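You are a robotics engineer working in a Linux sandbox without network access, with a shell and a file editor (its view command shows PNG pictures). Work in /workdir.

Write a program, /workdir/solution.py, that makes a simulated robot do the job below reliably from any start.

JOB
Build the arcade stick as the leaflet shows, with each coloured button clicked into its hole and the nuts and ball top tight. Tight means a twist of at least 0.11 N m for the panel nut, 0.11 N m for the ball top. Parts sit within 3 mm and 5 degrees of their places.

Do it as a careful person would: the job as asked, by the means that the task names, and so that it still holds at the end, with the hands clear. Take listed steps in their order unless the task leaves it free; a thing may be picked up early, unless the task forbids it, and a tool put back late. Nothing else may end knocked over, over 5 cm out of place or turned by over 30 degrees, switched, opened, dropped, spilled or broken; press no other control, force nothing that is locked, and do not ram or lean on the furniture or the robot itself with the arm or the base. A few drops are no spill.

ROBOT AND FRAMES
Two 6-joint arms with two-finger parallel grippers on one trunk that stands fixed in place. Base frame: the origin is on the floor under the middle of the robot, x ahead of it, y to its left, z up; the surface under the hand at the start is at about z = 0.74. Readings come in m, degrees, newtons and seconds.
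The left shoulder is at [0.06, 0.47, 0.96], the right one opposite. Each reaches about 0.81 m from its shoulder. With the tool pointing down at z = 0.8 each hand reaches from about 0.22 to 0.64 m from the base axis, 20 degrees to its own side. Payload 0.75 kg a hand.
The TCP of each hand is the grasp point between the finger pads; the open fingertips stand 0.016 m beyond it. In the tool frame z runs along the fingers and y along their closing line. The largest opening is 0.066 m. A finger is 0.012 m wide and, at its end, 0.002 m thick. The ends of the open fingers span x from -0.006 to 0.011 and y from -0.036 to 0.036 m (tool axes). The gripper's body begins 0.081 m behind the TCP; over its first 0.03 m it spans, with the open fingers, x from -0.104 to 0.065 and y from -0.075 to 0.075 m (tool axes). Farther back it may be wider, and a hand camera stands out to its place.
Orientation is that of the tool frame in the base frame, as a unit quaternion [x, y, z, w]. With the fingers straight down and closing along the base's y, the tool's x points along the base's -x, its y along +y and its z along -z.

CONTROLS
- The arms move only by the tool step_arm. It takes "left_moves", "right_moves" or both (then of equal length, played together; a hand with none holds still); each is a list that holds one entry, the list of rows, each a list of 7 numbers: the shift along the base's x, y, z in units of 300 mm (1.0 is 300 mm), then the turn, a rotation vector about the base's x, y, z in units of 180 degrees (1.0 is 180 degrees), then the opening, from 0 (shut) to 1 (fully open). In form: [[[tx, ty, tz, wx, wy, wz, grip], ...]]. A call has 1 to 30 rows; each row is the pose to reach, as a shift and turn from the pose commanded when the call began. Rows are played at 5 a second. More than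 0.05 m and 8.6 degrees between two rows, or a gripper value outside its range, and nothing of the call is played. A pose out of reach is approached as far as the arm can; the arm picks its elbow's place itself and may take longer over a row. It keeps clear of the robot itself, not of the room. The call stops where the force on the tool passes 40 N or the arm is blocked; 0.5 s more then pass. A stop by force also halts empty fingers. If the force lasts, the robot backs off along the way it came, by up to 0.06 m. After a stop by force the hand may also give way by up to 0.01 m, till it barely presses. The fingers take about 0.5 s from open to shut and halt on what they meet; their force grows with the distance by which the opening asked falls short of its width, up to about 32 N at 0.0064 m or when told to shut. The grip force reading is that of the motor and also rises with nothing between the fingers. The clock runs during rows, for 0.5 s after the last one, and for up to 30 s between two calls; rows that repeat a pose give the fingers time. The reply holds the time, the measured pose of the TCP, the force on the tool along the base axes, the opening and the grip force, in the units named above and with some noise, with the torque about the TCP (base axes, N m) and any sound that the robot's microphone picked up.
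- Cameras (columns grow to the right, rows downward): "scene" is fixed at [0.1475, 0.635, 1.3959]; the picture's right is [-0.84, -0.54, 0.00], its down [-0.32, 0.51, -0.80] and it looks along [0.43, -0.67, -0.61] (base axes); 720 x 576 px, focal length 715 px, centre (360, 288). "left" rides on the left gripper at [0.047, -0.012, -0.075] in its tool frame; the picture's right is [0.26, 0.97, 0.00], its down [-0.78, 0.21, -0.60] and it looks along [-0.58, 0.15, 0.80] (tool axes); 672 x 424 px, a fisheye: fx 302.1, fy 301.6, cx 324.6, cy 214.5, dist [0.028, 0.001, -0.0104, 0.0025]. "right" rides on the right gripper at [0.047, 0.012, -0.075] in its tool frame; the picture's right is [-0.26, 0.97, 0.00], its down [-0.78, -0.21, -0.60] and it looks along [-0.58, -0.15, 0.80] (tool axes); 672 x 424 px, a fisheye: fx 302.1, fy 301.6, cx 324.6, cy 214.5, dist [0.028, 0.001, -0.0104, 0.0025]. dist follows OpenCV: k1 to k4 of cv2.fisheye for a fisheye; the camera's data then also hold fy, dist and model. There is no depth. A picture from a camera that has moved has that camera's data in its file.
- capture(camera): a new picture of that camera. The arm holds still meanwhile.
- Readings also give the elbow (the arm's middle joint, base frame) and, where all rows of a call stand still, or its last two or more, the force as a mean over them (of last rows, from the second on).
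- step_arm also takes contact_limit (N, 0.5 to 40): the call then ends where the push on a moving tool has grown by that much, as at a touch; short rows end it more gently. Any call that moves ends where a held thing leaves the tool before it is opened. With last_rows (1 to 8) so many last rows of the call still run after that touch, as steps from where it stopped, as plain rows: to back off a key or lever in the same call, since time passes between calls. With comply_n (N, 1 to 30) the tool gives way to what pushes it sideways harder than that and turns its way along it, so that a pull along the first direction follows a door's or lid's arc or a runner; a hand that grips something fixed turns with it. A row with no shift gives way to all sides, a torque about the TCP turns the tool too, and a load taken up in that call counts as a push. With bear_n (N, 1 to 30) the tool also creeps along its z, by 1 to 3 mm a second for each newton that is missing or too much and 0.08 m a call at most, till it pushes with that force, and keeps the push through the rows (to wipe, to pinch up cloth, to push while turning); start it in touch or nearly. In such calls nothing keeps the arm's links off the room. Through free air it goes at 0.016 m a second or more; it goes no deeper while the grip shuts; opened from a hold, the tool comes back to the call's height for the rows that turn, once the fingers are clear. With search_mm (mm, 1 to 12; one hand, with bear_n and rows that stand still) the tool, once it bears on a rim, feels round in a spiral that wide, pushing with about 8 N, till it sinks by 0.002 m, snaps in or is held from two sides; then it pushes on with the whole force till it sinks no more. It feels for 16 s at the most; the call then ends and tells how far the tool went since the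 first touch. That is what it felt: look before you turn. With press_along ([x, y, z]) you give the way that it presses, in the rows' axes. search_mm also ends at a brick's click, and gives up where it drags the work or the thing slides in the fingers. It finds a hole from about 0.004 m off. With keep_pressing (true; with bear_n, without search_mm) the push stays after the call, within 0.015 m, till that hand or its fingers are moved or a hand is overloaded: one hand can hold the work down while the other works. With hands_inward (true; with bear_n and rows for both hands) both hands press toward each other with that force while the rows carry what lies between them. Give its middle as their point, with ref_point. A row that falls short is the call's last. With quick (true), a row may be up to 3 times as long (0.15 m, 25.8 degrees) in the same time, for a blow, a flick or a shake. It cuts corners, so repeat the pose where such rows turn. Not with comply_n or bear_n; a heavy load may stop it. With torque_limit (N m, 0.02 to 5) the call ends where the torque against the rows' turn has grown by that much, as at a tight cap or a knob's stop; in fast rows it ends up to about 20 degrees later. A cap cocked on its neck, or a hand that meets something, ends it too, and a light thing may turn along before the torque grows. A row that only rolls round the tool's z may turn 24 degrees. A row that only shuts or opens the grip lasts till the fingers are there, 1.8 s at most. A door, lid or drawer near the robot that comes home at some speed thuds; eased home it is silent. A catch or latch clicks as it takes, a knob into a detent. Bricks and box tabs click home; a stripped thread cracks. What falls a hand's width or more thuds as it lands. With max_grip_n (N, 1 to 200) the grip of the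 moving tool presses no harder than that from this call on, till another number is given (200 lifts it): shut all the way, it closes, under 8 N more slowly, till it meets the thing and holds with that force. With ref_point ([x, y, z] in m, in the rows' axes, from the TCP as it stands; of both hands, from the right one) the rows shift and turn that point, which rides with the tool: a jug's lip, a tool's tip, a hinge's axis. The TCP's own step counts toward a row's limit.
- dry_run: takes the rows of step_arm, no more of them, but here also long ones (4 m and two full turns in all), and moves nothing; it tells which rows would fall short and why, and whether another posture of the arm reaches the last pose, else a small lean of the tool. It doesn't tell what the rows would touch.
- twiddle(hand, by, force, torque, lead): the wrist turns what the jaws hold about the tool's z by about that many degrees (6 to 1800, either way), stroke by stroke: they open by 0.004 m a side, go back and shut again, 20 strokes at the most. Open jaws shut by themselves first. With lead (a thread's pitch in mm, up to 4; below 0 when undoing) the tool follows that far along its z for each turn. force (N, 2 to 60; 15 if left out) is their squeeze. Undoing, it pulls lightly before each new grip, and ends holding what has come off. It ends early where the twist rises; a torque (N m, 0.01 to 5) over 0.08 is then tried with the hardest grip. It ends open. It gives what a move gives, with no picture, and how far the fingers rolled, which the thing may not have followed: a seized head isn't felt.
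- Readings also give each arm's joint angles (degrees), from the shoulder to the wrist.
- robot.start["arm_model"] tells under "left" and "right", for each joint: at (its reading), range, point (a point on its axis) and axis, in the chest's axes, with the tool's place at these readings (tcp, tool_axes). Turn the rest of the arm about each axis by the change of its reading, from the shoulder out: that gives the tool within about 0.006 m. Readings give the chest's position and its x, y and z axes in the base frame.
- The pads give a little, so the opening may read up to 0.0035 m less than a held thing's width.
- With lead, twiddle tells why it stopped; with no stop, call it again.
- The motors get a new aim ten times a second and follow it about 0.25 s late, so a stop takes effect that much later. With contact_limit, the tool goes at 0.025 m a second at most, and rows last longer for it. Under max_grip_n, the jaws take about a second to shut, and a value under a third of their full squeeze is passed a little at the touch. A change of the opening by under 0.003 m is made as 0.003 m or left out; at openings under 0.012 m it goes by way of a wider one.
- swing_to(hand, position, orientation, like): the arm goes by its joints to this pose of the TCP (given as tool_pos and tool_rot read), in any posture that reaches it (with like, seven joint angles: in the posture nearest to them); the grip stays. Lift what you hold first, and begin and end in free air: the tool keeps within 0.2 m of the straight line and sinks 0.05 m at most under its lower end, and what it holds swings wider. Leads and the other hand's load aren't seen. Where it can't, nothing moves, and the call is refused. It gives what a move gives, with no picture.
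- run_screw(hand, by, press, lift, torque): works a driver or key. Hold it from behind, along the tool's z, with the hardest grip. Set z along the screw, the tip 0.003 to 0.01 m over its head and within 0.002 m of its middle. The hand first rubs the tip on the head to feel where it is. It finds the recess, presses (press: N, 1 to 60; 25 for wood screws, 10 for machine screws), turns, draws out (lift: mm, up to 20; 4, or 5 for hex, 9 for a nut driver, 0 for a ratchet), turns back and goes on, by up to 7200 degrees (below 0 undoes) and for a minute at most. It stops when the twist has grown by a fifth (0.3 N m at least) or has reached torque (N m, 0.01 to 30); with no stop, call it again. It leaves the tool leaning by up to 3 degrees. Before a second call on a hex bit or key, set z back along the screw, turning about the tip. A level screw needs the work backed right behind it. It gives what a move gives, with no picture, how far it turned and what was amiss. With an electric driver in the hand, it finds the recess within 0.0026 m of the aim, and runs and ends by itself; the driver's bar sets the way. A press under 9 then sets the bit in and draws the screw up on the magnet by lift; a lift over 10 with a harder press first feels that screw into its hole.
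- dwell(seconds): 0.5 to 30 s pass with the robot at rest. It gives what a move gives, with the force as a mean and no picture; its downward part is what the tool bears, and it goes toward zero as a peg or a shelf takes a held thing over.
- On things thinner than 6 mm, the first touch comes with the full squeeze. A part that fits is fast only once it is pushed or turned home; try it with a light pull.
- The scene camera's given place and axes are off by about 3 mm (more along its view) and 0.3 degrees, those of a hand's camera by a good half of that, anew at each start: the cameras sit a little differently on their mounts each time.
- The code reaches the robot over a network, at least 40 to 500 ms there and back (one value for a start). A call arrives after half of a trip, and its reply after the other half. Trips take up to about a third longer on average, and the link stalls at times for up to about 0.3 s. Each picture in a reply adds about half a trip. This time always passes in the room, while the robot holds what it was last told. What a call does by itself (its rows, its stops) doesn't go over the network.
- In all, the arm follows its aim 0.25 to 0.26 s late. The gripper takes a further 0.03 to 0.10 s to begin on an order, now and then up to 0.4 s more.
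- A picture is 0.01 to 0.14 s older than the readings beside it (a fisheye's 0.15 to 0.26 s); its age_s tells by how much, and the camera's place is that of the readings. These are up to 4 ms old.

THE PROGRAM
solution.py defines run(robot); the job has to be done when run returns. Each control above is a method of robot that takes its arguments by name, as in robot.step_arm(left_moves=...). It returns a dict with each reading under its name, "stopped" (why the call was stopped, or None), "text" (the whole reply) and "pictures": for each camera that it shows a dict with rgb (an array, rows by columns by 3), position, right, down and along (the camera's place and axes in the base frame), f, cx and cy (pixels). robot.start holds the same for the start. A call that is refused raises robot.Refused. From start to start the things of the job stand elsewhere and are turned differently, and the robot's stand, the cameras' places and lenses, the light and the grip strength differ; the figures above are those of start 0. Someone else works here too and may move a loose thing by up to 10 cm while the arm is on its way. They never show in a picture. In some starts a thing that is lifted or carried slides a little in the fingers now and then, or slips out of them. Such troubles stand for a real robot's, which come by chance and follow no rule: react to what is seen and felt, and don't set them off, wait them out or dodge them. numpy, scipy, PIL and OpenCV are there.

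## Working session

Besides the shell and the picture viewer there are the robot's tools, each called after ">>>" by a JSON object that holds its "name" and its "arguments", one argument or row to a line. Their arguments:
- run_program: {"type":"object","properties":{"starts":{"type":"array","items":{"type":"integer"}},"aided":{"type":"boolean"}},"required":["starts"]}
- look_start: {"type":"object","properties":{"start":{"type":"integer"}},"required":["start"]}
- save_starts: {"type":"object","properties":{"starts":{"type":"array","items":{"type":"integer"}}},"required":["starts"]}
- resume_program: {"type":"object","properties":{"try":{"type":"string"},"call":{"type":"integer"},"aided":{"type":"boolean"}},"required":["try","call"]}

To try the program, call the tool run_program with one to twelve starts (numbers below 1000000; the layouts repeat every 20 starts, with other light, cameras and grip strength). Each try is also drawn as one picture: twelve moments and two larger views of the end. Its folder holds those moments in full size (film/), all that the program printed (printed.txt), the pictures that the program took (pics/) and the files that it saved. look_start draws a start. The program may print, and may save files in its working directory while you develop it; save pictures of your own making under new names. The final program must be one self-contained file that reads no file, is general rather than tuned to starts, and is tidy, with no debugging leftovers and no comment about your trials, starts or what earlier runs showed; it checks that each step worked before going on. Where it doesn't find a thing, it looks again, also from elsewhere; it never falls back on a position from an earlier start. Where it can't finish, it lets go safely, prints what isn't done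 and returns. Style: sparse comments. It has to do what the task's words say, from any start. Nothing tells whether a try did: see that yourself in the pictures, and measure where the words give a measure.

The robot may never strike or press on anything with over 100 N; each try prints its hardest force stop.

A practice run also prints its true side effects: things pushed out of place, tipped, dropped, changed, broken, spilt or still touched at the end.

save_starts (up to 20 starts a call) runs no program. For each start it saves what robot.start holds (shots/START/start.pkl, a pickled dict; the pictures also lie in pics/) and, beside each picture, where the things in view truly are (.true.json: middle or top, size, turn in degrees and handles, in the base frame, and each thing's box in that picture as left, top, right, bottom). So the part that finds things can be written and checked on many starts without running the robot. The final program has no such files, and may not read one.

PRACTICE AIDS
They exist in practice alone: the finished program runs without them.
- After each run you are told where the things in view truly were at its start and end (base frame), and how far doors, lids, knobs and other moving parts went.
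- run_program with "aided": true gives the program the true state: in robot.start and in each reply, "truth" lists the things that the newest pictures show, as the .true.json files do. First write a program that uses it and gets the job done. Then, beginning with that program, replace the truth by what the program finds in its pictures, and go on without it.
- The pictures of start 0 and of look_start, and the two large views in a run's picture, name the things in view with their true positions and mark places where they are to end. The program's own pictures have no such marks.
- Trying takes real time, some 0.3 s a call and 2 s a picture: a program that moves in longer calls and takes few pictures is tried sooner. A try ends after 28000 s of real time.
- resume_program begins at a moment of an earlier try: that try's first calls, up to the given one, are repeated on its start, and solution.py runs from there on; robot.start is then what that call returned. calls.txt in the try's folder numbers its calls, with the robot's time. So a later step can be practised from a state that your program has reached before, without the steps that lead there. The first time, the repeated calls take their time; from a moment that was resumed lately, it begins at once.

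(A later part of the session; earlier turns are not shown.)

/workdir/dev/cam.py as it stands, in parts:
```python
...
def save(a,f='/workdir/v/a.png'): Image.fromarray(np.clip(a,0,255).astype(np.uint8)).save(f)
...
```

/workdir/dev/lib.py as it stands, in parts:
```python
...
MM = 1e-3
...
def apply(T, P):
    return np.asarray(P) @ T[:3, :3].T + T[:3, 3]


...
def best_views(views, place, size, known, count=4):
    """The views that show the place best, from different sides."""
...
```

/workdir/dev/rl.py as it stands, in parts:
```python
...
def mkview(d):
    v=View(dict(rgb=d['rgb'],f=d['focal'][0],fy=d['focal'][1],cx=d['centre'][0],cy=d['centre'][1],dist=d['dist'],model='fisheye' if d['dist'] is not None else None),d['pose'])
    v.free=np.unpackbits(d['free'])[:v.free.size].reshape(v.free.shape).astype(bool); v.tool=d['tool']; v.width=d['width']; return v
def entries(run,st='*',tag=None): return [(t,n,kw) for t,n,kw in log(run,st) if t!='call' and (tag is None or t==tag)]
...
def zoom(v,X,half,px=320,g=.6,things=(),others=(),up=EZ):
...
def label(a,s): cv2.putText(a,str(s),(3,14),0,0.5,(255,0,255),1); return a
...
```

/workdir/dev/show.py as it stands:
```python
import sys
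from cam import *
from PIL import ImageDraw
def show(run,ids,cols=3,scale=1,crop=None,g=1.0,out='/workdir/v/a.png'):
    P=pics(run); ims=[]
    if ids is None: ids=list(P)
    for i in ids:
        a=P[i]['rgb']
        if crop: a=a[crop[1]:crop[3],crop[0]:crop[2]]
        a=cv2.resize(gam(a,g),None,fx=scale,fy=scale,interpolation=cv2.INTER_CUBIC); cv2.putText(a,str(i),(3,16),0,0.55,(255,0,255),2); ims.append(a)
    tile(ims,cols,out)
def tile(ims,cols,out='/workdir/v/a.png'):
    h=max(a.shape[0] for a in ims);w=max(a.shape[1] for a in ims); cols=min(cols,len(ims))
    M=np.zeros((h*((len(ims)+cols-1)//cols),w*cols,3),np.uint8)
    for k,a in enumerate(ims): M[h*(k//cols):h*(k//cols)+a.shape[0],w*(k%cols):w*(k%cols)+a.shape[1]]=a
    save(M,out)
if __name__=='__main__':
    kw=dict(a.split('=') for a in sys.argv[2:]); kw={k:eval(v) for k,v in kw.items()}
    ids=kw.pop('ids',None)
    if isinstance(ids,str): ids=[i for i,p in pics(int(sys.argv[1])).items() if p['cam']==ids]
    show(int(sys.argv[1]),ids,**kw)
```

```bash
cd /workdir/dev; cat src/g_job.py src/h_run.py
```

```text
SQUEEZE = {'joystick': 32, 'board': 25, 'panel': 32, 'nut': 20, 'button': 15, 'sleeve': 12, 'washer': 6, 'ball': 15}
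CENTRE = [(0, 0, 0)]
# In mm: the heights above home at which a part is let go and at which it is lined up, its play, and the points that count.
SEATS = {'joystick': (0, 18.5, 0.45, [(x, y, 0) for x in (-22, 22) for y in (-22, 22)]), 'board': (0, 11, 0.7, [(0, 38, 0), (0, -38, 0)]),
         'panel': (0, 18, 0.8, [(y, x, 0) for x, y in STUDS]), 'nut': (5.7, 11, 0.45, CENTRE), 'button': (6.5, 20, 0.5, [(0, 0, 7)]),
         'sleeve': (18, 47, 0.5, CENTRE), 'washer': (20, 46, 0.5, CENTRE), 'ball': (4.8, 12, 0.4, CENTRE)}
SCREWED = ('nut', 'ball')
FASTENED = SCREWED + ('button',)
SPINS = {'joystick': (0, 180), 'board': (0,), 'panel': (0,)}


class Slot:
    """A part's place in the finished stick."""

    def __init__(self, name, at, yaw=0):
        self.name, self.kind = name, name.split()[-1]
        self.nominal = frame(np.array(at) * MM, rot(EZ * yaw * DEG))
        self.part, self.done, self.tries = None, False, 0


def steps():
    """The leaflet's steps; within a step the order is free."""
    return [[Slot('joystick', (*POCKET, 758))], [Slot('board', (*np.mean(POSTS, 0), 764))], [Slot('panel', (0, 0, 800), -90)],
            [Slot('nut', (x, y, 803)) for x, y in STUDS],
            [Slot(f'{colour} button', (v, -u, 780)) for (u, v), colour in zip(HOLES, COLOURS)],
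            [Slot('sleeve', (*POCKET, 802))], [Slot('washer', (*POCKET, 803))], [Slot('ball', (*POCKET, 837.5))]]


class Job(Cell):
    def __init__(self, robot):
        super().__init__(robot)
        self.steps = steps()

    def goal(self, slot):
        """The slot's pose; what goes on the shaft follows the shaft as it was seen."""
        pose = self.case.pose @ slot.nominal
        if slot.kind in ('sleeve', 'washer', 'ball'):
            pose[:2, 3] = apply(self.steps[0][0].part.pose, 0.086 * EZ)[:2]
        return pose

    @property
    def slots(self):
        return sum(self.steps, [])

    def loose(self, slot):
        """The parts that would do for the slot and have no place yet."""
        return [p for p in self.parts if p.name == slot.name and all(p is not s.part for s in self.slots)]

    def forget(self, part):
        super().forget(part)
        for slot in self.slots:
            slot.part = None if slot.part is part else slot.part

    def check_grasp(self, arm, free=True):
        """Measures how the part sits in the fingers; a bigger slip has to explain the picture clearly better."""
        part, view, best = arm.held, self.look(arm, free), None
        R = np.kron(np.eye(2), arm.pose[:3, :3])
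        if arm.width < 3 * MM:
            raise Trouble(f'the {part.name} left the fingers')
        for slip in (((1.5, 0.5, 1.5), (1, 2.5, 1.5)), ((4, 0.5, 4), (2, 10, 2)), ((2, 1, 2), 9)):
            fit = align([view], [part], R @ spread(*slip) @ R.T, self.obstacles(part), apply(arm.pose, PAD))
            if fit and (not best or fit.merit > 1.15 * best.merit + 2):
                best = fit
        note('refit', part, [view], best)
        if not best or best.share < 0.27:
            raise Trouble(f'the {part.name} is not in the fingers as expected')
        part.pose = moved(part.pose, best.d, best.pivot)
        arm.grasp = inv(arm.pose) @ part.pose

    def comes_along(self, arm):
        """Pulls lightly on the held part; tells whether the hand rises and the part is seen to rise with it."""
        start, before = arm.pose, arm.held.at[2]
        for height in (5 * MM, 8 * MM):
            arm.move(shifted(start, height * EZ), 0.02, free=False)
            note('pull', (arm.at - start[:3, 3]) * 1e3, arm.force)
            if arm.at[2] - start[2, 3] > 3.5 * MM:
                self.check_grasp(arm, False)
                return arm.held.at[2] - before > 2 * MM
        arm.move(start, 0.02, free=False)
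        return False

    def review(self, part):
        """Finds a part afresh from close by."""
        views, known = self.inspect(part.middle, 0.14 + 0.6 * part.size), self.obstacles(part)
        fits = polish(part, views, known, spread(3, 3)), recognise([part.kind], part.middle, views, known, True)
        self.forget(part)
        self.accept(max(filter(None, fits), key=lambda p: p.merit, default=None), 0.42, True)

    def pick(self, part, arm, grip):
        """Takes the part, unless it first has to be looked at again; tells whether it did."""
        tilted = part.tilt > 0.5 * DEG
        if tilted and not part.checked:
            return self.review(part)
        T = part.pose @ grip.pose
        hover = max(apply(part.pose, part.shape.skin)[:, 2].max() - apply(T, PAD)[2], 0) + 0.022
        self.travel(arm, shifted(T, hover * EZ), grip.open)
        view, cov = self.look(arm), spread((3, 3, 0.6), 2 if tilted else (0.3, 0.3, 2))
        hidden = len(seen_edges(view, [part], self.obstacles(part))[0]) < 25
        if not (self.refit(part, [view], cov, 0.33 if part.checked else 0.47) or hidden and part.checked):
            arm.shunned += [arm.inverse(T)] * part.checked
            return self.review(part)
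        T = part.pose @ grip.pose
        arm.settle(shifted(T, (hover - 0.012) * EZ), MM, [PAD], 3)
        short = arm.sink(T[2, 3], step=6 * MM)
        note('at pick', arm, T, short)
        arm.held, arm.grip, arm.grasp = part, grip, inv(arm.pose) @ part.pose
        if short < 4 * MM:
            with contextlib.suppress(Trouble):
                arm.jaws(0, SQUEEZE[part.kind], 6)
            note('shut', arm, grip)
        if short >= 4 * MM or arm.adrift or not -5.5 * MM < arm.width - grip.width < 3 * MM:
            arm.shunned.append(arm.inverse(T))
            self.release(arm)
            self.review(part)
            raise Trouble(f'the fingers missed the {part.name}')
        if self.case.distance(part.at[None])[0] < 0.04 and part.at[2] > 0.772 and part.size < 0.05 and not self.comes_along(arm):
            self.release(arm)
            raise Trouble(f'the {part.name} sits fast')
        arm.move(arm.within_reach(shifted(arm.pose, 0.025 * EZ)), 0.04)
        self.check_grasp(arm)
        return True

    def release(self, arm):
        arm.held = None
        arm.jaws(max(arm.width + 6 * MM, arm.grip.loose), rows=4)
        arm.move(arm.within_reach(shifted(arm.pose, 0.035 * EZ)), 0.05, free=False)

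    def spun(self, arm, goal):
        """The goal, turned about its axis as suits the hand that holds the part."""
        goals = [goal @ frame(R=rot(EZ * spin * DEG)) for spin in SPINS.get(arm.held.kind, range(0, 360, 5))]
        for lift in (0, 2 * MM, 4 * MM):
            k = easiest(arm, [shifted(g @ inv(arm.grasp), lift * EZ) for g in goals], arm.grip.loose, self.obstacles(arm.held))[1]
            if k is not None:
                return goals[k]
        raise Trouble(f'the {arm.held.name} cannot be set down the way it is held')

    def spots(self, part, turns, *avoid):
        """Poses, with these turns, in which the part would rest on a free piece of the mat."""
        others, floor = [t for t in (*self.obstacles(part), *avoid) if t is not self.bench], [self.bench]
        places = [self.place(x, y, 757) for x in (-170, -145, -120) for y in range(-300, 61, 20)]
        room = [min(t.distance(np.array([p]))[0] for t in others if t is not self.room) - 0.5 * part.size for p in places]
        room = [min(r, self.room.distance(np.array([p + 0.008 * EZ]))[0] * 3) for p, r in zip(places, room)]
        worth = [min(r, 0.035) - 0.03 * norm(p - self.place(-130, -20, 757)) for p, r in zip(places, room)]
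        chosen = []
        for k in np.argsort(worth)[::-1]:
            if room[k] > 5 * MM and len(chosen) < 3 and all(norm(places[k] - p) > 0.07 for p in chosen):
                chosen.append(places[k])
        if part.kind == 'panel':
            yield frame(self.place(*NESTS['panel']), self.bench.pose[:3, :3])
        for place, R in itertools.product(chosen, turns):
            yield resting(part.put(frame(place - R @ sum(part.shape.bounds) / 2, R)), floor).pose

    def set_down(self, arm, pose):
        part, pose = arm.held, self.spun(arm, pose)
        self.travel(arm, shifted(pose @ inv(arm.grasp), 0.02 * EZ))
        self.check_grasp(arm)
        arm.settle(shifted(pose @ inv(arm.grasp), 5 * MM * EZ), 2 * MM, [PAD], 2)
        arm.sink((pose @ inv(arm.grasp))[2, 3] - MM, 2 * MM, 2 * MM)
        self.release(arm)
        upright = part.tilt < 15 * DEG
        part.pose = pose
        if not (upright and self.refit(part, [self.look(arm)], spread((3, 3, 0.3), (0.3, 0.3, 3)), 0.4)):
            self.review(part)

    def restage(self, part, goal):
        """Moves the part to where it is easier to take: upright if that can be done, else onto its side. False if neither can."""
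        things = self.obstacles(part)
        spins = range(0, 360, 30) if part.kind in SPINS else (0,)
        upright = [rot(EZ * a * DEG) @ goal[:3, :3] for a in spins]
        tip = rot(unit(np.cross(EZ, part.axis) + 1e-6 * EX) * (np.clip(part.tilt, 85 * DEG, 100 * DEG) - part.tilt))
        lying = [rot(EZ * a * DEG) @ tip @ part.pose[:3, :3] for a in range(0, 360, 45) if part.tilt > 45 * DEG]
        for turns in (upright, lying):
            options = []
            for pose in self.spots(part, turns):
                first = plan(self.arms, part, pose, things)
                after = goal if turns is upright else next(self.spots(part, upright))
                second = first and plan(self.arms, part.put(pose), after, things, turns is upright and part.kind in SCREWED)
                if first and (second or turns is upright and part.tilt > 20 * DEG):
                    options.append((first[0] + (second[0] if second else 10), first, pose))
            if options:
                _, (_, arm, grip), pose = min(options, key=lambda o: o[0])
                note('stage', part, arm, grip, pose)
                if self.pick(part, arm, grip):
                    self.set_down(arm, pose)
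                return True
        return False

    def make_room(self, part):
        """Sets aside a small part that stands close to this one; False if there is none to move."""
        others = [p for p in self.parts if p.kind in SMALL and p is not part and all(p is not s.part for s in self.slots)]
        for other in sorted(others, key=lambda p: part.distance(p.middle[None])[0]):
            for pose in self.spots(other, [np.eye(3)], part) if part.distance(other.middle[None])[0] < 0.042 else ():
                choice = part.distance(pose[None, :3, 3])[0] > 0.05 and plan(self.arms, other, pose, self.obstacles(other))
                if choice:
                    note('stage', other, *choice[1:], pose)
                    if self.pick(other, *choice[1:]):
                        self.set_down(choice[1], pose)
                    return True
        return False

    def draw_case(self, arm):
        """Slides a far case toward the arm, which holds the panel safely only with little lean; by 40 mm at most in all."""
        way = (arm.shoulder - self.case.at) * (1, 1, 0)
        shift = unit(way) * min(norm(way) - 0.64, 0.04 - norm(self.case.at - self.bench.at))
        if shift @ unit(way) < 0.02:
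            return
        there = self.case.put(shifted(self.case.pose, shift))
        for _ in range(5):
            if not self.make_room(there):
                break
        if any(there.distance(apply(p.pose, p.shape.skin)).min() < 3 * MM for p in self.parts if not p.fitted):
            return
        holds = [Grip((-76, -50 * arm.side, 789), tool_turn(arm.side * np.pi / 2, lean * DEG, roll), 3.8, opening=18)
                 for lean in range(0, 46, 5) for roll in (0, np.pi)]
        k = easiest(arm, [self.case.pose @ hold.pose for hold in holds], holds[0].open, self.obstacles())[1]
        if k is None:
            return
        T, arm.grip = self.case.pose @ holds[k].pose, holds[k]
        self.travel(arm, shifted(T, 0.035 * EZ), arm.grip.open)
        self.look(arm)
        arm.settle(shifted(T, 0.02 * EZ), MM, [PAD], 3)
        if arm.sink(T[2, 3], step=7 * MM) < 4 * MM:
            arm.jaws(0, 25, 6)
            start = arm.at
            arm.move(shifted(arm.pose, shift), 0.02, free=False)
            note('drawn', shift * 1e3, (arm.at - start) * 1e3, arm.force)
            self.shift_stick(np.r_[arm.at - start, 0, 0, 0], start)
            arm.move(arm.pose, free=False)
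        self.release(arm)
        self.overview()

    def rehearse(self, arm, T):
        """The panel will hide the case, so the empty hand first learns its errors there; and what it will cover must still sit right."""
        self.travel(arm, T, 0.045)
        view = self.look(arm)
        for slot in self.slots[:2] * (self.slots[2].tries > 1):
            if not (self.sits(slot, [view], 2.5 * MM) or self.examine(slot, 2.5 * MM)):
                slot.done = False
                self.forget(slot.part)
                raise Trouble(f'the {slot.name} has come out of its place')

    def fetch(self, slot, goal):
        """Takes a part for the slot, in a grip that suits its goal; returns the arm."""
        for _ in range(9):
            if self.lacks(slot.name):
                self.search(slot.name, self.lost_at)
            loose = sorted(self.loose(slot), key=lambda p: (p.tilt > 20 * DEG, norm(p.at - goal[:3, 3])))
            if not loose:
                raise Trouble(f'no {slot.name} is in sight')
            choices = ((p, plan(self.arms, p, goal, self.obstacles(p), p.kind in SCREWED)) for p in loose if p.tilt < 20 * DEG)
            part, (cost, arm, grip) = next(((p, choice) for p, choice in choices if choice), (None, [None] * 3))
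            if part:
                note('plan', part, cost, arm, grip)
                if part.kind == 'panel' and norm(part.at - goal[:3, 3]) > 0.15:
                    self.rehearse(arm, shifted(goal @ grip.pose, 0.02 * EZ))
                if self.pick(part, arm, grip):
                    return arm
            elif not any(self.restage(p, goal) for p in loose) and not any(self.make_room(p) for p in loose):
                self.review(loose[0])
                break
        raise Trouble(f'the {slot.name} cannot be brought to its place')

    def seat(self, arm, goal):
        """Lowers the held part into its close fit, a little aside each time that it catches; returns its goal as it is turned."""
        part = arm.held
        lift, hover, within, points = (np.array(x) * MM for x in SEATS[part.kind])
        goal = shifted(self.spun(arm, shifted(goal, lift * EZ)), -lift * EZ)
        if part.kind in SCREWED:
            goal = self.turnable(arm, goal, lift)[0]
        above = 0.066 if part.kind == 'panel' else hover + 0.012
        self.travel(arm, shifted(goal @ inv(arm.grasp), above * EZ))
        self.check_grasp(arm)
        if part.kind == 'panel':
            arm.settle(shifted(goal @ inv(arm.grasp), 0.06 * EZ), 2 * MM, apply(arm.grasp, points))
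            arm.sink(arm.at[2] - 0.036, 8 * MM, 0.012)
        for k in range(9):
            aim = shifted(goal, 0.4 * MM * np.sqrt(max(k - 1, 0)) * level(2.4 * k))
            for again in range(3):
                arm.settle(shifted(aim @ inv(arm.grasp), hover * EZ), within, apply(arm.grasp, points), 8)
                if not again:
                    self.check_grasp(arm)
                off = norm((apply(part.pose, points) - apply(aim, points))[:, :2], axis=1).max()
                note('seat', k, 'off %.2f' % (off * 1e3), mmdeg(gap(part.pose, goal)))
                if off < 1.4 * within:
                    break
            z = arm.at[2] - part.at[2] + goal[2, 3] + lift
            if part.kind in SCREWED:
                arm.sink(z - 2 * MM, 2 * MM, 2.5 * MM)
                if self.start_thread(arm, goal):
                    return goal
            elif arm.sink(z - MM, step=3 * MM) < min(0.4 * (hover - lift), 8 * MM):
                return goal
            note('blocked', mmdeg(gap(part.pose, goal)))
        raise Trouble(f'the {part.name} does not go into its place')

    def turnable(self, arm, goal, lift):
        """The poses, 5 degrees apart, through which the held part can be turned clockwise around its goal."""
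        def free(k):
            T = shifted(goal @ frame(R=rot(EZ * k * 5 * DEG)) @ inv(arm.grasp), lift * EZ)
            return strain(arm, T) < np.inf and arm.room(T) > 3 * DEG and clearance(arm, [T], arm.grip.loose, self.obstacles(arm.held)) > 0
        before, after = (len(list(itertools.takewhile(free, range(s, 7 * s, s)))) for s in (1, -1))
        return [goal @ frame(R=rot(EZ * k * 5 * DEG)) for k in range(before, -after - 1, -1)]

    def start_thread(self, arm, goal):
        """Turns the part, which rests on its thread, a first bit; tells whether it then bears a light pull."""
        lift = arm.held.at[2] - goal[2, 3]
        note('rests', mmdeg(gap(arm.held.pose, goal)))
        poses = [shifted(g, lift * EZ) @ inv(arm.grasp) for g in self.turnable(arm, goal, lift)]
        poses = poses[int(np.argmin([norm(gap(T, arm.pose)[3:]) for T in poses])):]
        arm.follow([arm.joints(T) for T in poses], free=False)
        note('turned', len(poses), mmdeg(gap(arm.pose, poses[-1])), arm.force)
        if not self.comes_along(arm):
            return True
        arm.follow(arm.line(shifted(arm.pose, 0.008 * EZ), 0.05) + [arm.joints(shifted(T, 0.012 * EZ)) for T in poses[::-1]])
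        return False

    def screw(self, part, goal):
        """Turns the part down stroke by stroke till the twist has risen and the pads slip on it."""
        arm, run = sweep(self.arms, part.put(goal), self.obstacles(part))
        width, stroke = run[0].open, (len(run) - 1) / 72
        note('sweep', arm.name, len(run), angle(run[0].pose[:3, 2], -EZ) / DEG)
        height = np.clip(part.at[2] - goal[2, 3], 0, SEATS[part.kind][0] * MM)
        self.travel(arm, shifted(frame(goal[:3, 3]) @ run[-1].pose, 0.03 * EZ), width)
        self.look(arm)
        arm.move(shifted(frame(goal[:3, 3]) @ run[-1].pose, (height + 3 * MM) * EZ), 0.04)
        twists, trim, tight, returns = [], np.zeros(3), 0, 0
        while tight * stroke < 0.7 and len(twists) * stroke < 8:
            poses = [frame(goal[:3, 3] + max(0, height - 0.9 * MM * stroke * len(twists)) * EZ) @ grip.pose for grip in run]
            path = [arm.joints(shifted(T, trim)) for T in poses]
            arm.follow(path[::-1][1:], width, rest=False, free=False, wait=True)
            miss, returns = poses[0][:3, 3] - arm.at, returns + 1
            trim = np.clip(trim + miss * (0.8 if returns < 3 else 0.4), -8 * MM, 8 * MM)
            if returns < 3 and norm(miss) > 2.5 * MM:
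                arm.follow(path[1:], rest=False, free=False)
                continue
            arm.follow(path[1:], 0, rest=False, free=False, wait=True, max_grip_n=SQUEEZE[part.kind])
            if arm.width < 0.7 * run[0].width:
                break
            twists.append(arm.torque[2] + 0.15 * gap(arm.pose, poses[-1])[5] / DEG)
            tight = (tight + 1) * (twists[-1] > np.median(twists[:int(4 / stroke)]) + 0.13)
            note('stroke', '%.2f' % (len(twists) * stroke), miss * 1e3, mmdeg(gap(arm.pose, poses[-1])), arm.force, '%.2f' % twists[-1], tight)
        arm.jaws(width, rows=1)
        arm.move(arm.within_reach(shifted(arm.pose, 0.035 * EZ)), 0.05, free=False)
        part.pose = goal

    def press(self, part):
        """Pushes a button home with shut fingers; tells whether it clicked."""
        poses = [shifted(part.pose, 0.011 * EZ) @ grip.pose for group in grips('button') for grip in group[::3]]
        choices = [(*easiest(arm, poses, 0, self.obstacles(part)), arm) for arm in self.arms]
        _, k, arm = min(choices, key=lambda c: c[0] + 0.5 * (norm(c[2].at - part.at) > 0.15))
        if k is None:
            raise Trouble(f'no hand can press the {part.name}')
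        self.travel(arm, shifted(poses[k], 0.012 * EZ), 0)
        arm.settle(shifted(poses[k], 2 * MM * EZ), 1.5 * MM, [PAD], 3)
        arm.heard, before = '', arm.force[2]
        for _ in range(20):
            arm.send([arm.nudged(np.r_[-3 * MM * s * EZ, 0, 0, 0]) for s in (0.5, 1, 1)])
            note('press', (arm.at - poses[k][:3, 3]) * 1e3, arm.force, arm.heard)
            if 'snap' in arm.heard or arm.force[2] - before > 25:
                break
        arm.move(shifted(poses[k], 0.015 * EZ), 0.05, free=False)
        return 'snap' in arm.heard

    def find_shaft(self):
        joystick = self.steps[0][0].part
        views = self.inspect(apply(joystick.pose, 0.07 * EZ), 0.14)
        if not self.refit(joystick, views, spread((1.5, 1.5, 0.3), (0.5, 0.5, 0)), 0.2):
            raise Trouble('the shaft is not seen')
        note('shaft', joystick)

    def sits(self, slot, views, high):
        """Whether the pictures show the slot's part in its place, or at most so high above it."""
        part = slot.part
        if not self.refit(part, views, spread((1.5, 1.5, 3), 1.5)):
            return False
        off = gap(part.pose, self.goal(slot))
        twist = wrap(off[5], np.pi if part.kind == 'joystick' else 2 * np.pi) * (part.kind in SPINS)
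        note('sits', mmdeg(off))
        return norm(off[:2]) < 2.5 * MM and off[2] < high and part.tilt < 6 * DEG and abs(twist) < 3 * DEG

    def examine(self, slot, high):
        return self.sits(slot, self.inspect(slot.part.middle, 0.13 + 0.5 * slot.part.size), high)

    def insert(self, slot):
        """Fetches the slot's part and lets it go in its place."""
        if slot.kind in ('sleeve', 'ball'):
            self.find_shaft()
        if slot.kind == 'panel':
            self.draw_case(self.left)
        lift = SEATS[slot.kind][0] * MM
        arm = self.fetch(slot, shifted(self.goal(slot), lift * EZ))
        goal = self.seat(arm, self.goal(slot))
        slot.part = arm.held
        self.release(arm)
        slot.part.pose = shifted(goal, lift * EZ * (slot.kind in FASTENED))
        return self.sits(slot, [self.look(arm)], (0.012 if slot.kind in FASTENED else 2.5 * MM))

    def fill(self, slot):
        """Puts the slot's part in, unless it is there already, and fastens it."""
        goal, high = self.goal(slot), 0.009 if slot.kind in FASTENED else 2.5 * MM
        slot.tries += 1
        if slot.tries % 3 == 0 and slot.kind in FASTENED:
            slot.part = None
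        elif not slot.part:
            slot.part = next((p for p in self.loose(slot) if norm((p.at - goal[:3, 3]) * (1, 1, 0.25)) < 3 * MM), None)
        if (slot.part or not self.insert(slot)) and not self.examine(slot, high):
            self.forget(slot.part)
            raise Trouble(f'the {slot.name} does not sit right')
        if slot.kind in SCREWED:
            self.screw(slot.part, self.goal(slot))
        clicked = slot.kind == 'button' and self.press(slot.part)
        if slot.kind in FASTENED and not clicked and not self.examine(slot, 2.4 * MM):
            raise Trouble(f'the {slot.name} is not home')
        if slot.kind != 'joystick':
            slot.part.pose = self.goal(slot)
        slot.part.fitted = slot.done = True
        for arm in self.arms:
            arm.creep += {'panel': 1, 'nut': 1, 'button': 0.3}.get(slot.kind, 0)

    def free_hand(self, arm):
        """Sets down what the hand still holds, if need be where it is, and forgets what it has lost."""
        part = arm.held
        turns = [rot(EZ * heading(part.pose[:3, 0]))] * int(part.tilt < 20 * DEG) + [rot(EZ * a * DEG) @ part.pose[:3, :3] for a in (0, 60, -60)]
        for pose in self.spots(part, turns):
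            if arm.held and arm.width > 3 * MM:
                with contextlib.suppress(Trouble):
                    self.set_down(arm, pose)
        if arm.held:
            with contextlib.suppress(Trouble):
                arm.sink(TABLE if arm.width > 3 * MM else np.inf, step=8 * MM)
            self.forget(part)
            self.release(arm)

    def recover(self):
        for arm in self.arms:
            with contextlib.suppress(Trouble):
                if arm.held:
                    self.free_hand(arm)
        with contextlib.suppress(Trouble):
            self.overview()

    def next_slot(self):
        """An open slot of the first open step; one that keeps failing waits for the others, and is given up in the end."""
        step = next((step for step in self.steps if not all(slot.done for slot in step)), [])
        return min((slot for slot in step if not slot.done and slot.tries < 8), key=lambda slot: slot.tries // 4, default=None)

    def build(self):
        for slot in iter(self.next_slot, None):
            note('SLOT', self, slot)
            try:
                self.fill(slot)
            except Trouble as trouble:
                note('TROUBLE', trouble)
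                print(trouble)
                self.recover()


def run(robot):
    job = Job(robot)
    try:
        job.prepare()
        job.search()
        job.build()
    except (Trouble, robot.Refused) as trouble:
        print(trouble)
    for arm in job.arms:
        with contextlib.suppress(Trouble):
            job.park([arm])
    left = [slot.name for slot in job.slots if not slot.done]
    print('Not done: ' + ', '.join(left) if left else 'The arcade stick is built.')
```

```bash
cd /workdir/dev; cat harness.py common.py s3.py; cat rl.py; cat dry.py; cat f.sh
```

```text
import pickle as _pickle, sys as _sys, time as _time
LOG = []
_out = open('out.txt', 'w')
np.set_printoptions(precision=2, suppress=True, linewidth=220)
def say(*a):
    print(len(Spy.calls), *a, file=_out); _out.flush()
def keep(tag, **kw):
    kw = {k: (dict(rgb=v.rgb, pose=v.pose.copy(), focal=v.focal, centre=v.centre, dist=v.dist, free=np.packbits(v.free), tool=getattr(v, 'tool', None), width=getattr(v, 'width', None)) if isinstance(v, View) else copy.deepcopy(v)) for k, v in kw.items()}
    _pickle.dump((tag, len(Spy.calls), kw), _log); _log.flush()
_log = open('log.pkl', 'wb')
def mmdeg(d): return np.r_[d[:3] * 1e3, d[3:] / DEG]
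class Spy:
    calls = []
    def __init__(s, robot): s.robot = robot; s.start = robot.start; s.Refused = robot.Refused; s.truth = robot.start.get('truth'); s.clock = 0
    def __getattr__(s, name):
        def call(**kw):
            r = getattr(s.robot, name)(**kw); Spy.calls.append(name)
            if r.get('truth'): s.truth = r['truth']
            s.clock = r.get('clock', s.clock)
            extra = [l for l in r['text'].split('\n') if (l.split(':')[0] not in r or 'heard' in l) and 'joints allow' not in l]
            if name != 'capture' and (extra or r['stopped']): say('   >>', name, r['stopped'], extra)
            keep('call', name=name, kw=kw, reply={k: v for k, v in r.items() if k != 'pictures'})
            return r
        return call

CELL = []
def K(p): return apply(inv(CELL[0].bench.pose), p) * 1e3
def tell(p): return f'{p.name} {K(p.middle).round(1)} t{p.tilt / DEG:.0f} s{getattr(p, "share", 0):.2f}'
def state(c):
    arms = [{k: v for k, v in vars(a).items() if k not in ('robot', 'held', 'reply', 'grip')} for a in c.arms]
    parts = [{k: v for k, v in vars(p).items() if k != 'shape'} for p in c.parts]
    slots = [(c.parts.index(s.part) if s.part else None, s.done, s.tries) for s in c.slots]
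    return len(Spy.calls), c.bench.pose, c.case.pose, arms, parts, slots, {k: v for k, v in vars(c).items() if k in ('lost_at', 'scene')}
def restore(robot):
    import base64, zlib
    n, kit, case, arms, parts, slots, lost = _pickle.loads(zlib.decompress(base64.b64decode(CK)))
    Spy.calls += [0] * n; c = object.__new__(Job); c.robot = robot; CELL.append(c); vars(c).update(lost); c.steps = steps()
    c.body = Thing('body', body_shape(), frame((0, 0, .96))); c.case, c.bench, c.room, c.tray = (Thing(k, s, kit) for k, s in (('case', case_shape()), ('bench', bench_shape()), ('room', room_shape()), ('tray', tray_shape()))); c.case.pose = case
    c.parts = []
    for p in parts: t = Thing(p['kind'], SHAPES[p['kind']], None); vars(t).update(p); c.parts.append(t)
    for s, (k, s.done, s.tries) in zip(c.slots, slots): s.part = None if k is None else c.parts[k]
    c.arms = c.left, c.right = object.__new__(Arm), object.__new__(Arm); r = robot.dwell(seconds=0.5)
    for a, s in zip(c.arms, arms): vars(a).update(s); a.robot = robot; a.held = a.grip = None; a.read(r)
    return c
T0 = _time.time()
def note(*a):
    try: note_(*a)
    except Exception as e: say('HARNESS', a[0], repr(e))
def note_(tag, *a):
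    if tag == 'look':
        arm, v, f = a
        say('look', arm.name, K(arm.at), *(('innov', mmdeg(-f.d), 'n %d sh %.2f' % (f.count, f.share), 'sd', np.sqrt(np.diag(f.cov))[:3] * 1e3) if f else ()), '' if v.sure else 'BAD')
        w = copy.copy(v)
        if v.sure: w.pose = inv(moved(np.eye(4), f.d, f.pivot)) @ v.pose
        c = CELL[0]
        keep('look', view=w, hand=arm.name, q=arm.q, sure=v.sure, kit=c.bench.pose, case=c.case.pose, parts=[(p.kind, p.pose, p.colour, p.fitted) for p in c.parts])
    elif tag == 'scene': say('scene', *((mmdeg(a[1].d), a[1].share) if a[1] else ())); keep('scene', view=a[0])
    elif tag == 'refit':
        p, vs, f = a
        say('  refit', p.kind, *((mmdeg(f.d), 'n %d sh %.2f' % (f.count, f.share), 'sd', mmdeg(np.sqrt(np.diag(f.cov))), '->', K(moved(p.pose, f.d, f.pivot)[:3, 3])) if f else ('none',)))
        if f: keep('refit', kind=p.kind, before=p.pose, pose=moved(p.pose, f.d, f.pivot))
    elif tag == 'at pick': say('  at pick err', mmdeg(gap(a[0].pose, a[1])), a[2])
    elif tag == 'shut': say('  shut width %.1f of %.1f' % (a[0].width * 1e3, a[1].width * 1e3), a[0].reply[a[0].name + '_grasp_force'])
    elif tag == 'sink': say('sink', K(a[0] / 1e3), *a[1:])
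    elif tag == 'blob': say('blob', K(a[0]).round(), a[1], ' '.join(f"{p.kind[:3]}:{p.share:.2f}/{p.merit:.0f}/t{p.tilt / DEG:.0f}" for p in a[2] if p))
    elif tag in ('found', 'gone'): say(tag, tell(a[0]))
    elif tag == 'shaft': say(tag, K(apply(a[0].pose, .086 * EZ)), a[0].axis)
    elif tag == 'plan': say('PLAN', tell(a[0]), a[2].name, 'cost %.2f lean %.0f' % (a[1], angle(a[3].pose[:3, 2], -EZ) / DEG))
    elif tag == 'stage': say('STAGE', tell(a[0]), a[1].name, 'lean %.0f' % (angle(a[2].pose[:3, 2], -EZ) / DEG), '->', tell(a[0].put(a[3])))
    elif tag == 'SLOT':
        say('SLOT', a[1].name, a[1].nominal[:2, 3] * 1e3, 'clock', a[0].robot.clock, 'real %.0f cpu %.0f mem %.0f' % (_time.time() - T0, _time.process_time(), __import__('resource').getrusage(0).ru_maxrss / 1e3))
        say('truth', [(x['name'][:9], x['centre'], x['yaw'], x['tilt']) for x in a[0].robot.truth or () if x['name'] == 'top panel' or x['centre'][2] > .79])
        _pickle.dump(state(a[0]), open(f'ck_{len(Spy.calls)}.pkl', 'wb'))
    else: say(tag, *a)

def run(robot):
    try: run_(robot)
    except Exception:
        import traceback; say('CRASH', traceback.format_exc()); print('crash')

def run_(robot):
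    robot = Spy(robot)
    if 'CK' in globals(): c = restore(robot)
    else:
        c = Job(robot); CELL.append(c); keep('truth', truth=robot.truth)
        c.prepare(); c.search()
    c.build(); c.park(c.arms)
    say('END', [s.name for st in c.steps for s in st if not s.done], 'clock', robot.clock, 'real %.0f cpu %.0f' % (_time.time() - T0, _time.process_time()))
from lib import *
import pickle,glob
from show import tile,gam,save
np.set_printoptions(precision=2,suppress=True,linewidth=220)
def rdir(run,st='*'): return sorted(glob.glob(f'/workdir/runs/{run:03d}_start{st}'))[0]
def log(run,st='*'):
    with open(rdir(run,st)+'/log.pkl','rb') as f:
        while True:
            try: yield pickle.load(f)
            except (EOFError,pickle.UnpicklingError): return
def mkview(d):
    v=View(dict(rgb=d['rgb'],f=d['focal'][0],fy=d['focal'][1],cx=d['centre'][0],cy=d['centre'][1],dist=d['dist'],model='fisheye' if d['dist'] is not None else None),d['pose'])
    v.free=np.unpackbits(d['free'])[:v.free.size].reshape(v.free.shape).astype(bool); v.tool=d['tool']; v.width=d['width']; return v
def entries(run,st='*',tag=None): return [(t,n,kw) for t,n,kw in log(run,st) if t!='call' and (tag is None or t==tag)]
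def mmdeg(d): return np.r_[d[:3]*1e3,d[3:]/DEG]
def zoom(v,X,half,px=320,g=.6,things=(),others=(),up=EZ):
    X=np.array(X,float); d=unit(X-v.eye); ex=unit(np.cross(d,up)); ey=np.cross(d,ex); s=2*half/px; o=X-ex*half-ey*half
    G=o+np.arange(px)[None,:,None]*ex*s+np.arange(px)[:,None,None]*ey*s
    a=gam(cv2.remap(v.rgb,v.project(G).astype(np.float32),None,cv2.INTER_CUBIC),g)
    if things:
        P=seen_edges(v,things,others)[0]; r=P-v.eye; Q=v.eye+r*(((X-v.eye)@d)/(r@d))[:,None]-o
        for u in np.c_[Q@ex,Q@ey]/s:
            if np.abs(u).max()<3000: cv2.circle(a,tuple(np.round(u*16).astype(int)),18,(255,0,255),-1,cv2.LINE_AA,4)
    return a
def overlay(v,things=(),others=(),scale=1,g=.7,mask=False):
    a=cv2.resize(gam(v.rgb,g),None,fx=scale,fy=scale,interpolation=cv2.INTER_CUBIC)
    if mask:
        m=cv2.resize(v.free.astype(np.uint8),a.shape[1::-1]); a[cv2.morphologyEx(m,cv2.MORPH_GRADIENT,np.ones((2,2),np.uint8))>0]=(0,255,0)
    if things:
        for u in v.project(seen_edges(v,things,others)[0]): cv2.circle(a,tuple(np.round(((u+.5)*scale-.5)*16).astype(int)),14,(255,0,255),-1,cv2.LINE_AA,4)
    return a
def label(a,s): cv2.putText(a,str(s),(3,14),0,0.5,(255,0,255),1); return a
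class Fake:
    def __init__(s,st): s.start=pickle.load(open(f'/workdir/shots/{st%20}/start.pkl','rb'))
# planning only: parts are moved by fiat
from rl import *
import sys,time,lib
def load(path,st):
    n,kit,case,arms,parts,slots,lost=pickle.load(open(path,'rb')); c=Dry(Fake(st))
    c.bench.pose=c.room.pose=c.tray.pose=kit; c.case.pose=case
    for a,s in zip(c.arms,arms): vars(a).update(s); a.shunned=[]
    for p in parts: t=Thing(p['kind'],SHAPES[p['kind']],None); vars(t).update(p); c.parts.append(t)
    for s,(k,done,*_) in zip(c.slots,slots): s.part,s.done=None if k is None else c.parts[k],done
    return c
class Dry(Job):
    def K(s,p): return (apply(inv(s.bench.pose),p)*1e3).round().astype(int)
    def pick(s,part,arm,grip):
        arm.held,arm.grip,arm.grasp,arm.width=part,grip,inv(grip.pose),grip.width; T=part.pose@grip.pose
        s.out.append(f"{part.name[:3]}{s.K(part.middle)[:2]}t{part.tilt/DEG:.0f} {arm.name[0]}{angle(T[:3,2],-EZ)/DEG:.0f}"+(f' w{grip.width*1e3:.1f} c{grip.cost:.2f}' if part.kind=='panel' else '')); return True
    def set_down(s,arm,pose):
        p=arm.held; p.pose=s.spun(arm,pose); arm.held=None
        if p.tilt>45*DEG and p.kind=='button': p.pose=resting(p.put(frame(p.at,rot(EZ*heading(p.axis))@rot(EY*82*DEG))),[s.bench]).pose
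    def search(s,*a): pass
    def travel(s,*a): pass
    def look(s,*a): pass
    def overview(s,*a): pass
    def review(s,*a): pass
    def rehearse(s,*a): pass
    def release(s,*a): pass
    def recover(s): print(s.out)
    def fill(s,slot):
        slot.tries+=4; s.out=[]; t=time.time()
        if slot.kind=='panel':
            a=s.left; way=(a.shoulder-s.case.at)*(1,1,0); L=min(norm(way)-.64,.04)
            if L>.02:
                a.settle=a.jaws=a.move=lambda *x,**k:0; a.sink=lambda *x,**k:1; s.draw_case(a); s.out.append('drawn lean %.0f'%(angle(a.grip.pose[:3,2],-EZ)/DEG)); s.shift_stick(np.r_[L*unit(way),0,0,0],s.case.at)
        lift=SEATS[slot.kind][0]*MM; goal=s.goal(slot)
        arm=s.fetch(slot,shifted(goal,lift*EZ)); g=shifted(s.spun(arm,shifted(goal,lift*EZ)),-lift*EZ); p=slot.part=arm.held
        if slot.kind in SCREWED: s.out.append(f"turn{len(s.turnable(arm,g,lift))}")
        p.pose=g; arm.held=None
        if slot.kind in SCREWED: a,run=sweep(s.arms,p,s.obstacles(p)); s.out.append(f"sweep {a.name[0]}{angle(run[0].pose[:3,2],-EZ)/DEG:.0f}x{len(run)*5-5}")
        p.fitted=slot.done=True; print('  ',' > '.join(s.out),'%.0fs'%(time.time()-t) if time.time()-t>4 else '',end=';',flush=True)
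if __name__=='__main__':
    for run,st in eval(sys.argv[1]):
        c=load(sorted(glob.glob(rdir(run,st)+'/ck_*.pkl'),key=lambda f:int(f.split('_')[-1][:-4]))[0],st); print('\n==',st)
        if st==4:
            for col,at,R in (('yellow',(-19,-366,755),rot(EZ*250*DEG)@rot(EY*82*DEG)),('white',(13,-366,755),np.eye(3))):
                c.parts.append(Thing('button',SHAPES['button'],frame(c.place(*at)-R@(0,0,.015),R),col))
        c.build()
#!/bin/bash
# f.sh run start from to [pattern to drop]
awk -v a=${3:-0} -v b=${4:-99999} '$1>=a && $1<=b' /workdir/runs/$(printf %03d $1)_start$2/out.txt | grep -vE "${5:-blob|found}" | sed -E 's/ sd \[[^]]*\]//; s/ +/ /g; s/\[ /[/g; s/ \]/]/g' | cut -c1-${W:-170}
```

```bash
cd /workdir/dev; W=170 ./f.sh 37 0 0 230 "settle|sink|look|refit" | head -150
```

```text
8 mount 0.8144216817286711
32 mount 0.7483609214997612
110 found board [-149.4 90.5 765.6] t0 s0.63
110 found panel [-34.9 237.9 765.4] t0 s0.68
110 found washer [-167.3 -165. 761.2] t0 s0.74
110 blob [72. -371. 752.] blue but:0.61/53/t1
110 found blue button [73.7 -368.1 752.9] t0 s0.61
110 blob [-105. -80. 762.] red but:0.57/48/t0 bal:0.44/15/t0
110 found red button [-111.6 -86.3 764.9] t0 s0.57
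110 blob [6. -362. 752.] red but:0.41/17/t7 bal:0.45/17/t0
110 blob [-171. -305. 762.] yellow but:0.47/28/t1
110 blob [-39. -230. 767.] red but:0.62/56/t0 bal:0.50/22/t0
110 found red button [-40.9 -236.3 765.] t0 s0.62
110 blob [-162. -386. 752.] white but:0.60/55/t1 nut:0.24/-7/t1
110 found white button [-147.6 -385.2 755.2] t0 s0.60
110 blob [-111. -377. 752.] white but:0.16/-36/t3 nut:0.59/27/t5
110 found nut [-100. -380.8 746.] t5 s0.59
110 blob [-165. -269. 762.] white but:0.13/-34/t1 nut:0.66/36/t1
110 found nut [-156. -264.1 756.1] t0 s0.66
110 blob [-102. -185. 762.] white but:0.20/-22/t1 nut:0.60/28/t2
110 found nut [-94.3 -185.2 756.5] t0 s0.60
110 blob [-258. -47. 752.] white but:0.11/-43/t1 nut:0.23/-6/t1
110 blob [15. -191. 767.] yellow but:0.68/71/t1
110 found yellow button [10.8 -182.4 766.1] t0 s0.68
110 blob [-111. -284. 762.] white but:0.19/-26/t2 nut:0.64/37/t1
110 found nut [-105.5 -286.2 757.4] t0 s0.64
110 blob [-84. 109. 762.] white but:0.14/-36/t3
110 blob [-45. -200. 767.] white but:0.66/62/t2
110 found white button [-41.3 -182. 766.6] t0 s0.66
110 blob [-159. 67. 762.] white but:0.20/-16/t2
110 blob [-243. 22. 752.] white but:0.11/-45/t4
110 blob [-258. 10. 752.] white but:0.11/-40/t4
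110 blob [-222. -41. 752.] white but:0.15/-43/t2
110 blob [69. -110. 812.] white but:0.12/-30/t1
110 blob [-174. 121. 762.] white but:0.24/-11/t3
110 blob [48. -377. 752.] white but:0.23/-19/t4
110 blob [-219. 13. 752.] white but:0.11/-47/t2
110 blob [-132. -89. 762.] white but:0.48/28/t1 bal:0.30/-2/t0
110 blob [69. 106. 812.] white but:0.14/-25/t4
110 blob [-285. 49. 752.] white but:0.11/-39/t2
110 blob [-216. -80. 752.] white but:0.12/-39/t3
110 blob [60. -284. 767.] blue but:0.62/48/t1
110 found blue button [64.2 -290.9 764.] t0 s0.62
110 blob [-57. 256. 779.] white but:0.20/-20/t5
110 blob [-234. -68. 752.] white but:0.12/-48/t2
110 blob [-24. 268. 779.] blue but:0.25/-8/t2
110 blob [-84. -107. 762.] black but:0.14/-40/t3
110 blob [-219. 58. 752.] white but:0.10/-53/t2
110 blob [78. -230. 767.] white but:0.10/-35/t5 sle:0.49/16/t2
110 blob [-90. 157. 762.] white but:0.12/-31/t1
110 blob [-147. 124. 762.] white but:0.24/-12/t3
110 blob [9. 229. 779.] blue but:0.25/-7/t2
110 blob [-24. 232. 779.] blue but:0.25/-8/t2
110 blob [-111. -68. 762.] red 
110 blob [-219. 103. 752.] white but:0.12/-35/t1
110 blob [-279. -80. 752.] white but:0.11/-39/t3
110 blob [-216. 142. 752.] white but:0.11/-23/t1
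110 blob [-300. 82. 752.] white but:0.08/-43/t4
110 blob [75. 169. 779.] white but:0.17/-14/t1
110 blob [-60. -251. 767.] black but:0.69/53/t1
110 blob [-189. -164. 762.] white but:0.20/-22/t6
110 blob [45. 145. 762.] white but:0.25/-3/t1
110 blob [-63. -197. 762.] white but:0.36/4/t2
110 blob [-285. -161. 752.] white but:0.11/-32/t1
110 blob [75. 7. 812.] white but:0.16/-17/t1
110 blob [-159. 160. 762.] white but:0.17/-32/t2
110 blob [-117. -296. 762.] white but:0.16/-29/t1
110 blob [-300. -29. 752.] white but:0.13/-37/t3 sle:0.14/-18/t2
110 blob [42. -311. 767.] white but:0.28/-9/t4
110 blob [-3. -194. 767.] black but:0.28/3/t1
110 blob [12. -293. 767.] white but:0.10/-51/t2
110 blob [-108. 247. 779.] blue but:0.13/-33/t1
110 blob [-165. 268. 762.] white but:0.11/-22/t2
110 blob [-96. 10. 762.] white 
110 blob [6. -362. 752.] red joy:0.15/-150/t7
110 blob [-171. -305. 762.] yellow joy:0.22/-78/t7
110 blob [-258. -47. 752.] white joy:0.65/190/t13
110 blob [-84. 109. 762.] white joy:0.23/-58/t4
110 blob [-159. 67. 762.] white joy:0.21/-86/t8
110 blob [-243. 22. 752.] white joy:0.60/186/t12
110 blob [-258. 10. 752.] white joy:0.60/181/t12
110 blob [-222. -41. 752.] white joy:0.61/212/t12
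110 blob [48. -377. 752.] white joy:0.13/-170/t7
110 blob [69. -110. 812.] white joy:0.19/-90/t3
120 blob [-229. -13. 790.] white joy:0.56/175/t12
120 found joystick [-229.4 -12.9 789.9] t12 s0.56
120 blob [6. -362. 752.] red but:0.41/17/t7 bal:0.45/17/t0
120 blob [-171. -305. 762.] yellow but:0.47/28/t1
120 blob [-84. 112. 762.] white but:0.14/-36/t2
120 blob [-162. 64. 762.] white but:0.20/-22/t2
120 blob [-261. -50. 752.] white but:0.11/-43/t2
120 blob [48. -377. 752.] white but:0.23/-19/t4
120 blob [69. -110. 812.] white but:0.12/-30/t1
120 blob [-174. 124. 762.] white but:0.23/-12/t2
120 blob [69. 106. 812.] white but:0.20/-13/t2
120 blob [-132. -89. 762.] white but:0.50/31/t0 bal:0.24/-8/t0
120 blob [-168. -386. 752.] white but:0.25/-16/t0
120 blob [-57. 256. 779.] white but:0.20/-20/t5
120 blob [-24. 268. 779.] blue but:0.25/-8/t2
120 blob [78. -230. 767.] white but:0.10/-35/t5 sle:0.49/16/t2
120 blob [-216. -77. 752.] white but:0.12/-37/t1
120 blob [-84. -110. 762.] black but:0.15/-36/t4
120 blob [-90. 157. 762.] white but:0.12/-31/t1
120 blob [9. 229. 779.] blue but:0.25/-7/t2
120 blob [-24. 232. 779.] blue but:0.25/-8/t2
120 blob [-288. 43. 752.] white but:0.10/-48/t2
120 blob [-108. -68. 762.] red 
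120 blob [-189. -164. 762.] white but:0.20/-22/t6
120 blob [-291. -155. 752.] white but:0.09/-49/t3
120 blob [-219. 100. 752.] white but:0.08/-53/t1
120 blob [75. 169. 779.] white but:0.17/-14/t1
120 blob [-240. 22. 752.] white but:0.12/-33/t2
120 blob [75. 7. 812.] white but:0.16/-21/t2
120 blob [-60. -251. 767.] black but:0.69/53/t1
120 blob [-219. 61. 752.] white but:0.10/-58/t3
120 blob [-63. -197. 762.] white but:0.36/4/t2
120 blob [45. 145. 762.] white but:0.25/-3/t1
120 blob [-219. 229. 752.] white but:0.14/-19/t1
120 blob [-285. 187. 752.] white but:0.08/-25/t0
120 blob [-117. -380. 752.] white but:0.18/-29/t11
120 blob [-219. 142. 752.] white but:0.09/-50/t3
120 blob [-282. -80. 752.] white but:0.09/-43/t2
120 blob [-294. 76. 752.] white but:0.10/-49/t6
120 blob [-117. -293. 762.] white but:0.19/-24/t2
120 blob [-219. 184. 752.] white but:0.07/-48/t2
120 blob [42. -311. 767.] white but:0.28/-9/t4
120 blob [-285. -215. 752.] white but:0.12/-29/t5
120 blob [-3. -191. 767.] black 
120 blob [-108. -188. 762.] white but:0.20/-22/t1
120 blob [-300. -32. 752.] black but:0.08/-59/t1 sle:0.13/-27/t2
120 blob [9. -293. 767.] white but:0.10/-51/t2
120 blob [-96. -26. 762.] white 
120 blob [-108. 247. 779.] blue but:0.12/-36/t2
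120 blob [24. 37. 770.] white but:0.12/-32/t2
120 blob [-165. 268. 762.] white but:0.10/-25/t2
120 blob [6. -362. 752.] red but:0.46/26/t19 bal:0.45/17/t0
120 blob [-171. -305. 762.] yellow but:0.48/29/t1
120 blob [-84. 112. 762.] white but:0.21/-17/t124
120 blob [-162. 64. 762.] white but:0.33/2/t115 sle:0.26/1/t90
120 blob [-261. -50. 752.] white but:0.19/-32/t89
120 blob [48. -377. 752.] white but:0.35/4/t30
120 blob [69. -110. 812.] white but:0.21/-17/t144
120 blob [-174. 124. 762.] white but:0.31/-3/t75 sle:0.35/4/t86
120 blob [69. 106. 812.] white but:0.18/-16/t4 sle:0.27/-1/t86
120 blob [-132. -89. 762.] white but:0.49/28/t1 sle:0.23/-3/t97 bal:0.24/-8/t0
131 blob [-173. -311. 765.] yellow but:0.63/89/t1
131 found yellow button [-172.7 -311.6 764.9] t0 s0.63
131 blob [6. -362. 752.] red bal:0.45/17/t0
131 blob [-84. 112. 762.] white 
131 blob [-162. 64. 762.] white 
```

```bash
cd /workdir/dev; W=170 ./f.sh 37 0 131 300 "settle|sink|look|refit" | grep -E "sle|found|gone|bal|SLOT" | head -70; python3 - <<'E'
from rl import *
for t,n,kw in entries(37,0,'truth'):
    for x in kw['truth']: print(x['name'],x['centre'],x.get('tilt'))
E
```

```text
131 found yellow button [-172.7 -311.6 764.9] t0 s0.63
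131 blob [6. -362. 752.] red bal:0.45/17/t0
131 blob [-132. -89. 762.] white bal:0.24/-8/t0
131 blob [78. -230. 767.] white sle:0.49/16/t2
131 blob [-300. -32. 752.] black sle:0.13/-27/t2
143 blob [7. -366. 746.] red bal:0.55/43/t1
143 found ball [4.1 -364.9 754.8] t0 s0.55
143 blob [75. -227. 767.] white sle:0.52/23/t1
143 blob [-300. -32. 752.] black sle:0.13/-27/t2
155 blob [-168. 109. 756.] white sle:0.39/6/t85
216 blob [-300. 82. 752.] black sle:0.18/-22/t1
216 blob [72. -233. 767.] black sle:0.53/22/t1
216 blob [-300. 115. 752.] black sle:0.17/-17/t1
216 blob [-300. -29. 752.] white sle:0.14/-18/t2
216 blob [-279. 124. 752.] white sle:0.15/-24/t1
216 blob [-168. 61. 762.] white sle:0.51/13/t92
216 blob [-84. 115. 762.] white sle:0.26/-6/t90
216 blob [-132. -89. 762.] white sle:0.17/-5/t75
226 blob [-153. 51. 756.] white sle:0.50/18/t84
226 found sleeve [-152.8 51.5 756.6] t84 s0.50
226 SLOT joystick [2. 70.] clock 563.8 real 451 cpu 111 mem 604
294 SLOT board [-48. -30.] clock 686.9 real 516 cpu 116 mem 604
encoder board [0.45, 0.08, 0.766] 0
joystick unit [0.371, -0.024, 0.789] 12
top panel [0.565, 0.228, 0.765] 0
shaft sleeve [0.662, -0.243, 0.768] 0
dust washer [0.433, -0.175, 0.761] 0
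panel nut [0.444, -0.274, 0.756] 0
panel nut [0.499, -0.39, 0.746] 0
panel nut [0.505, -0.195, 0.756] 0
panel nut [0.494, -0.296, 0.756] 0
blue arcade button [0.663, -0.3, 0.765] 0
red arcade button [0.559, -0.246, 0.765] 0
yellow arcade button [0.427, -0.321, 0.765] 0
white arcade button [0.559, -0.192, 0.765] 0
white arcade button [0.452, -0.394, 0.755] 0
yellow arcade button [0.611, -0.192, 0.765] 0
blue arcade button [0.672, -0.377, 0.755] 0
```

```bash
cd /workdir/dev; cat > t81.py <<'E'
from rl import *
E=[(n,kw) for t,n,kw in entries(37,0,'look')]
L=[(n,kw) for n,kw in E if 216<n<=226]
kit=L[0][1]['kit']
ims=[]
for n,kw in L:
    v=mkview(kw['view']); ims.append(label(zoom(v,apply(kit,np.array([-153,51,756])*MM),0.04,320),n))
X=apply(kit,np.array([62,-233,767])*MM)
V=[(n,mkview(kw['view'])) for n,kw in E if 40<n<216]
ch=best_views([v for n,v in V],X,0.035,[],3)
for v in ch: ims.append(label(zoom(v,X,0.04,320),'true'))
save('/workdir/v/a.png',tile(ims,3)) if False else cv2.imwrite('/workdir/v/a.png',np.vstack([np.hstack(ims[:3]),np.hstack(ims[3:6])])[...,::-1])
E
python3 t81.py
```

```text
(no output)
```

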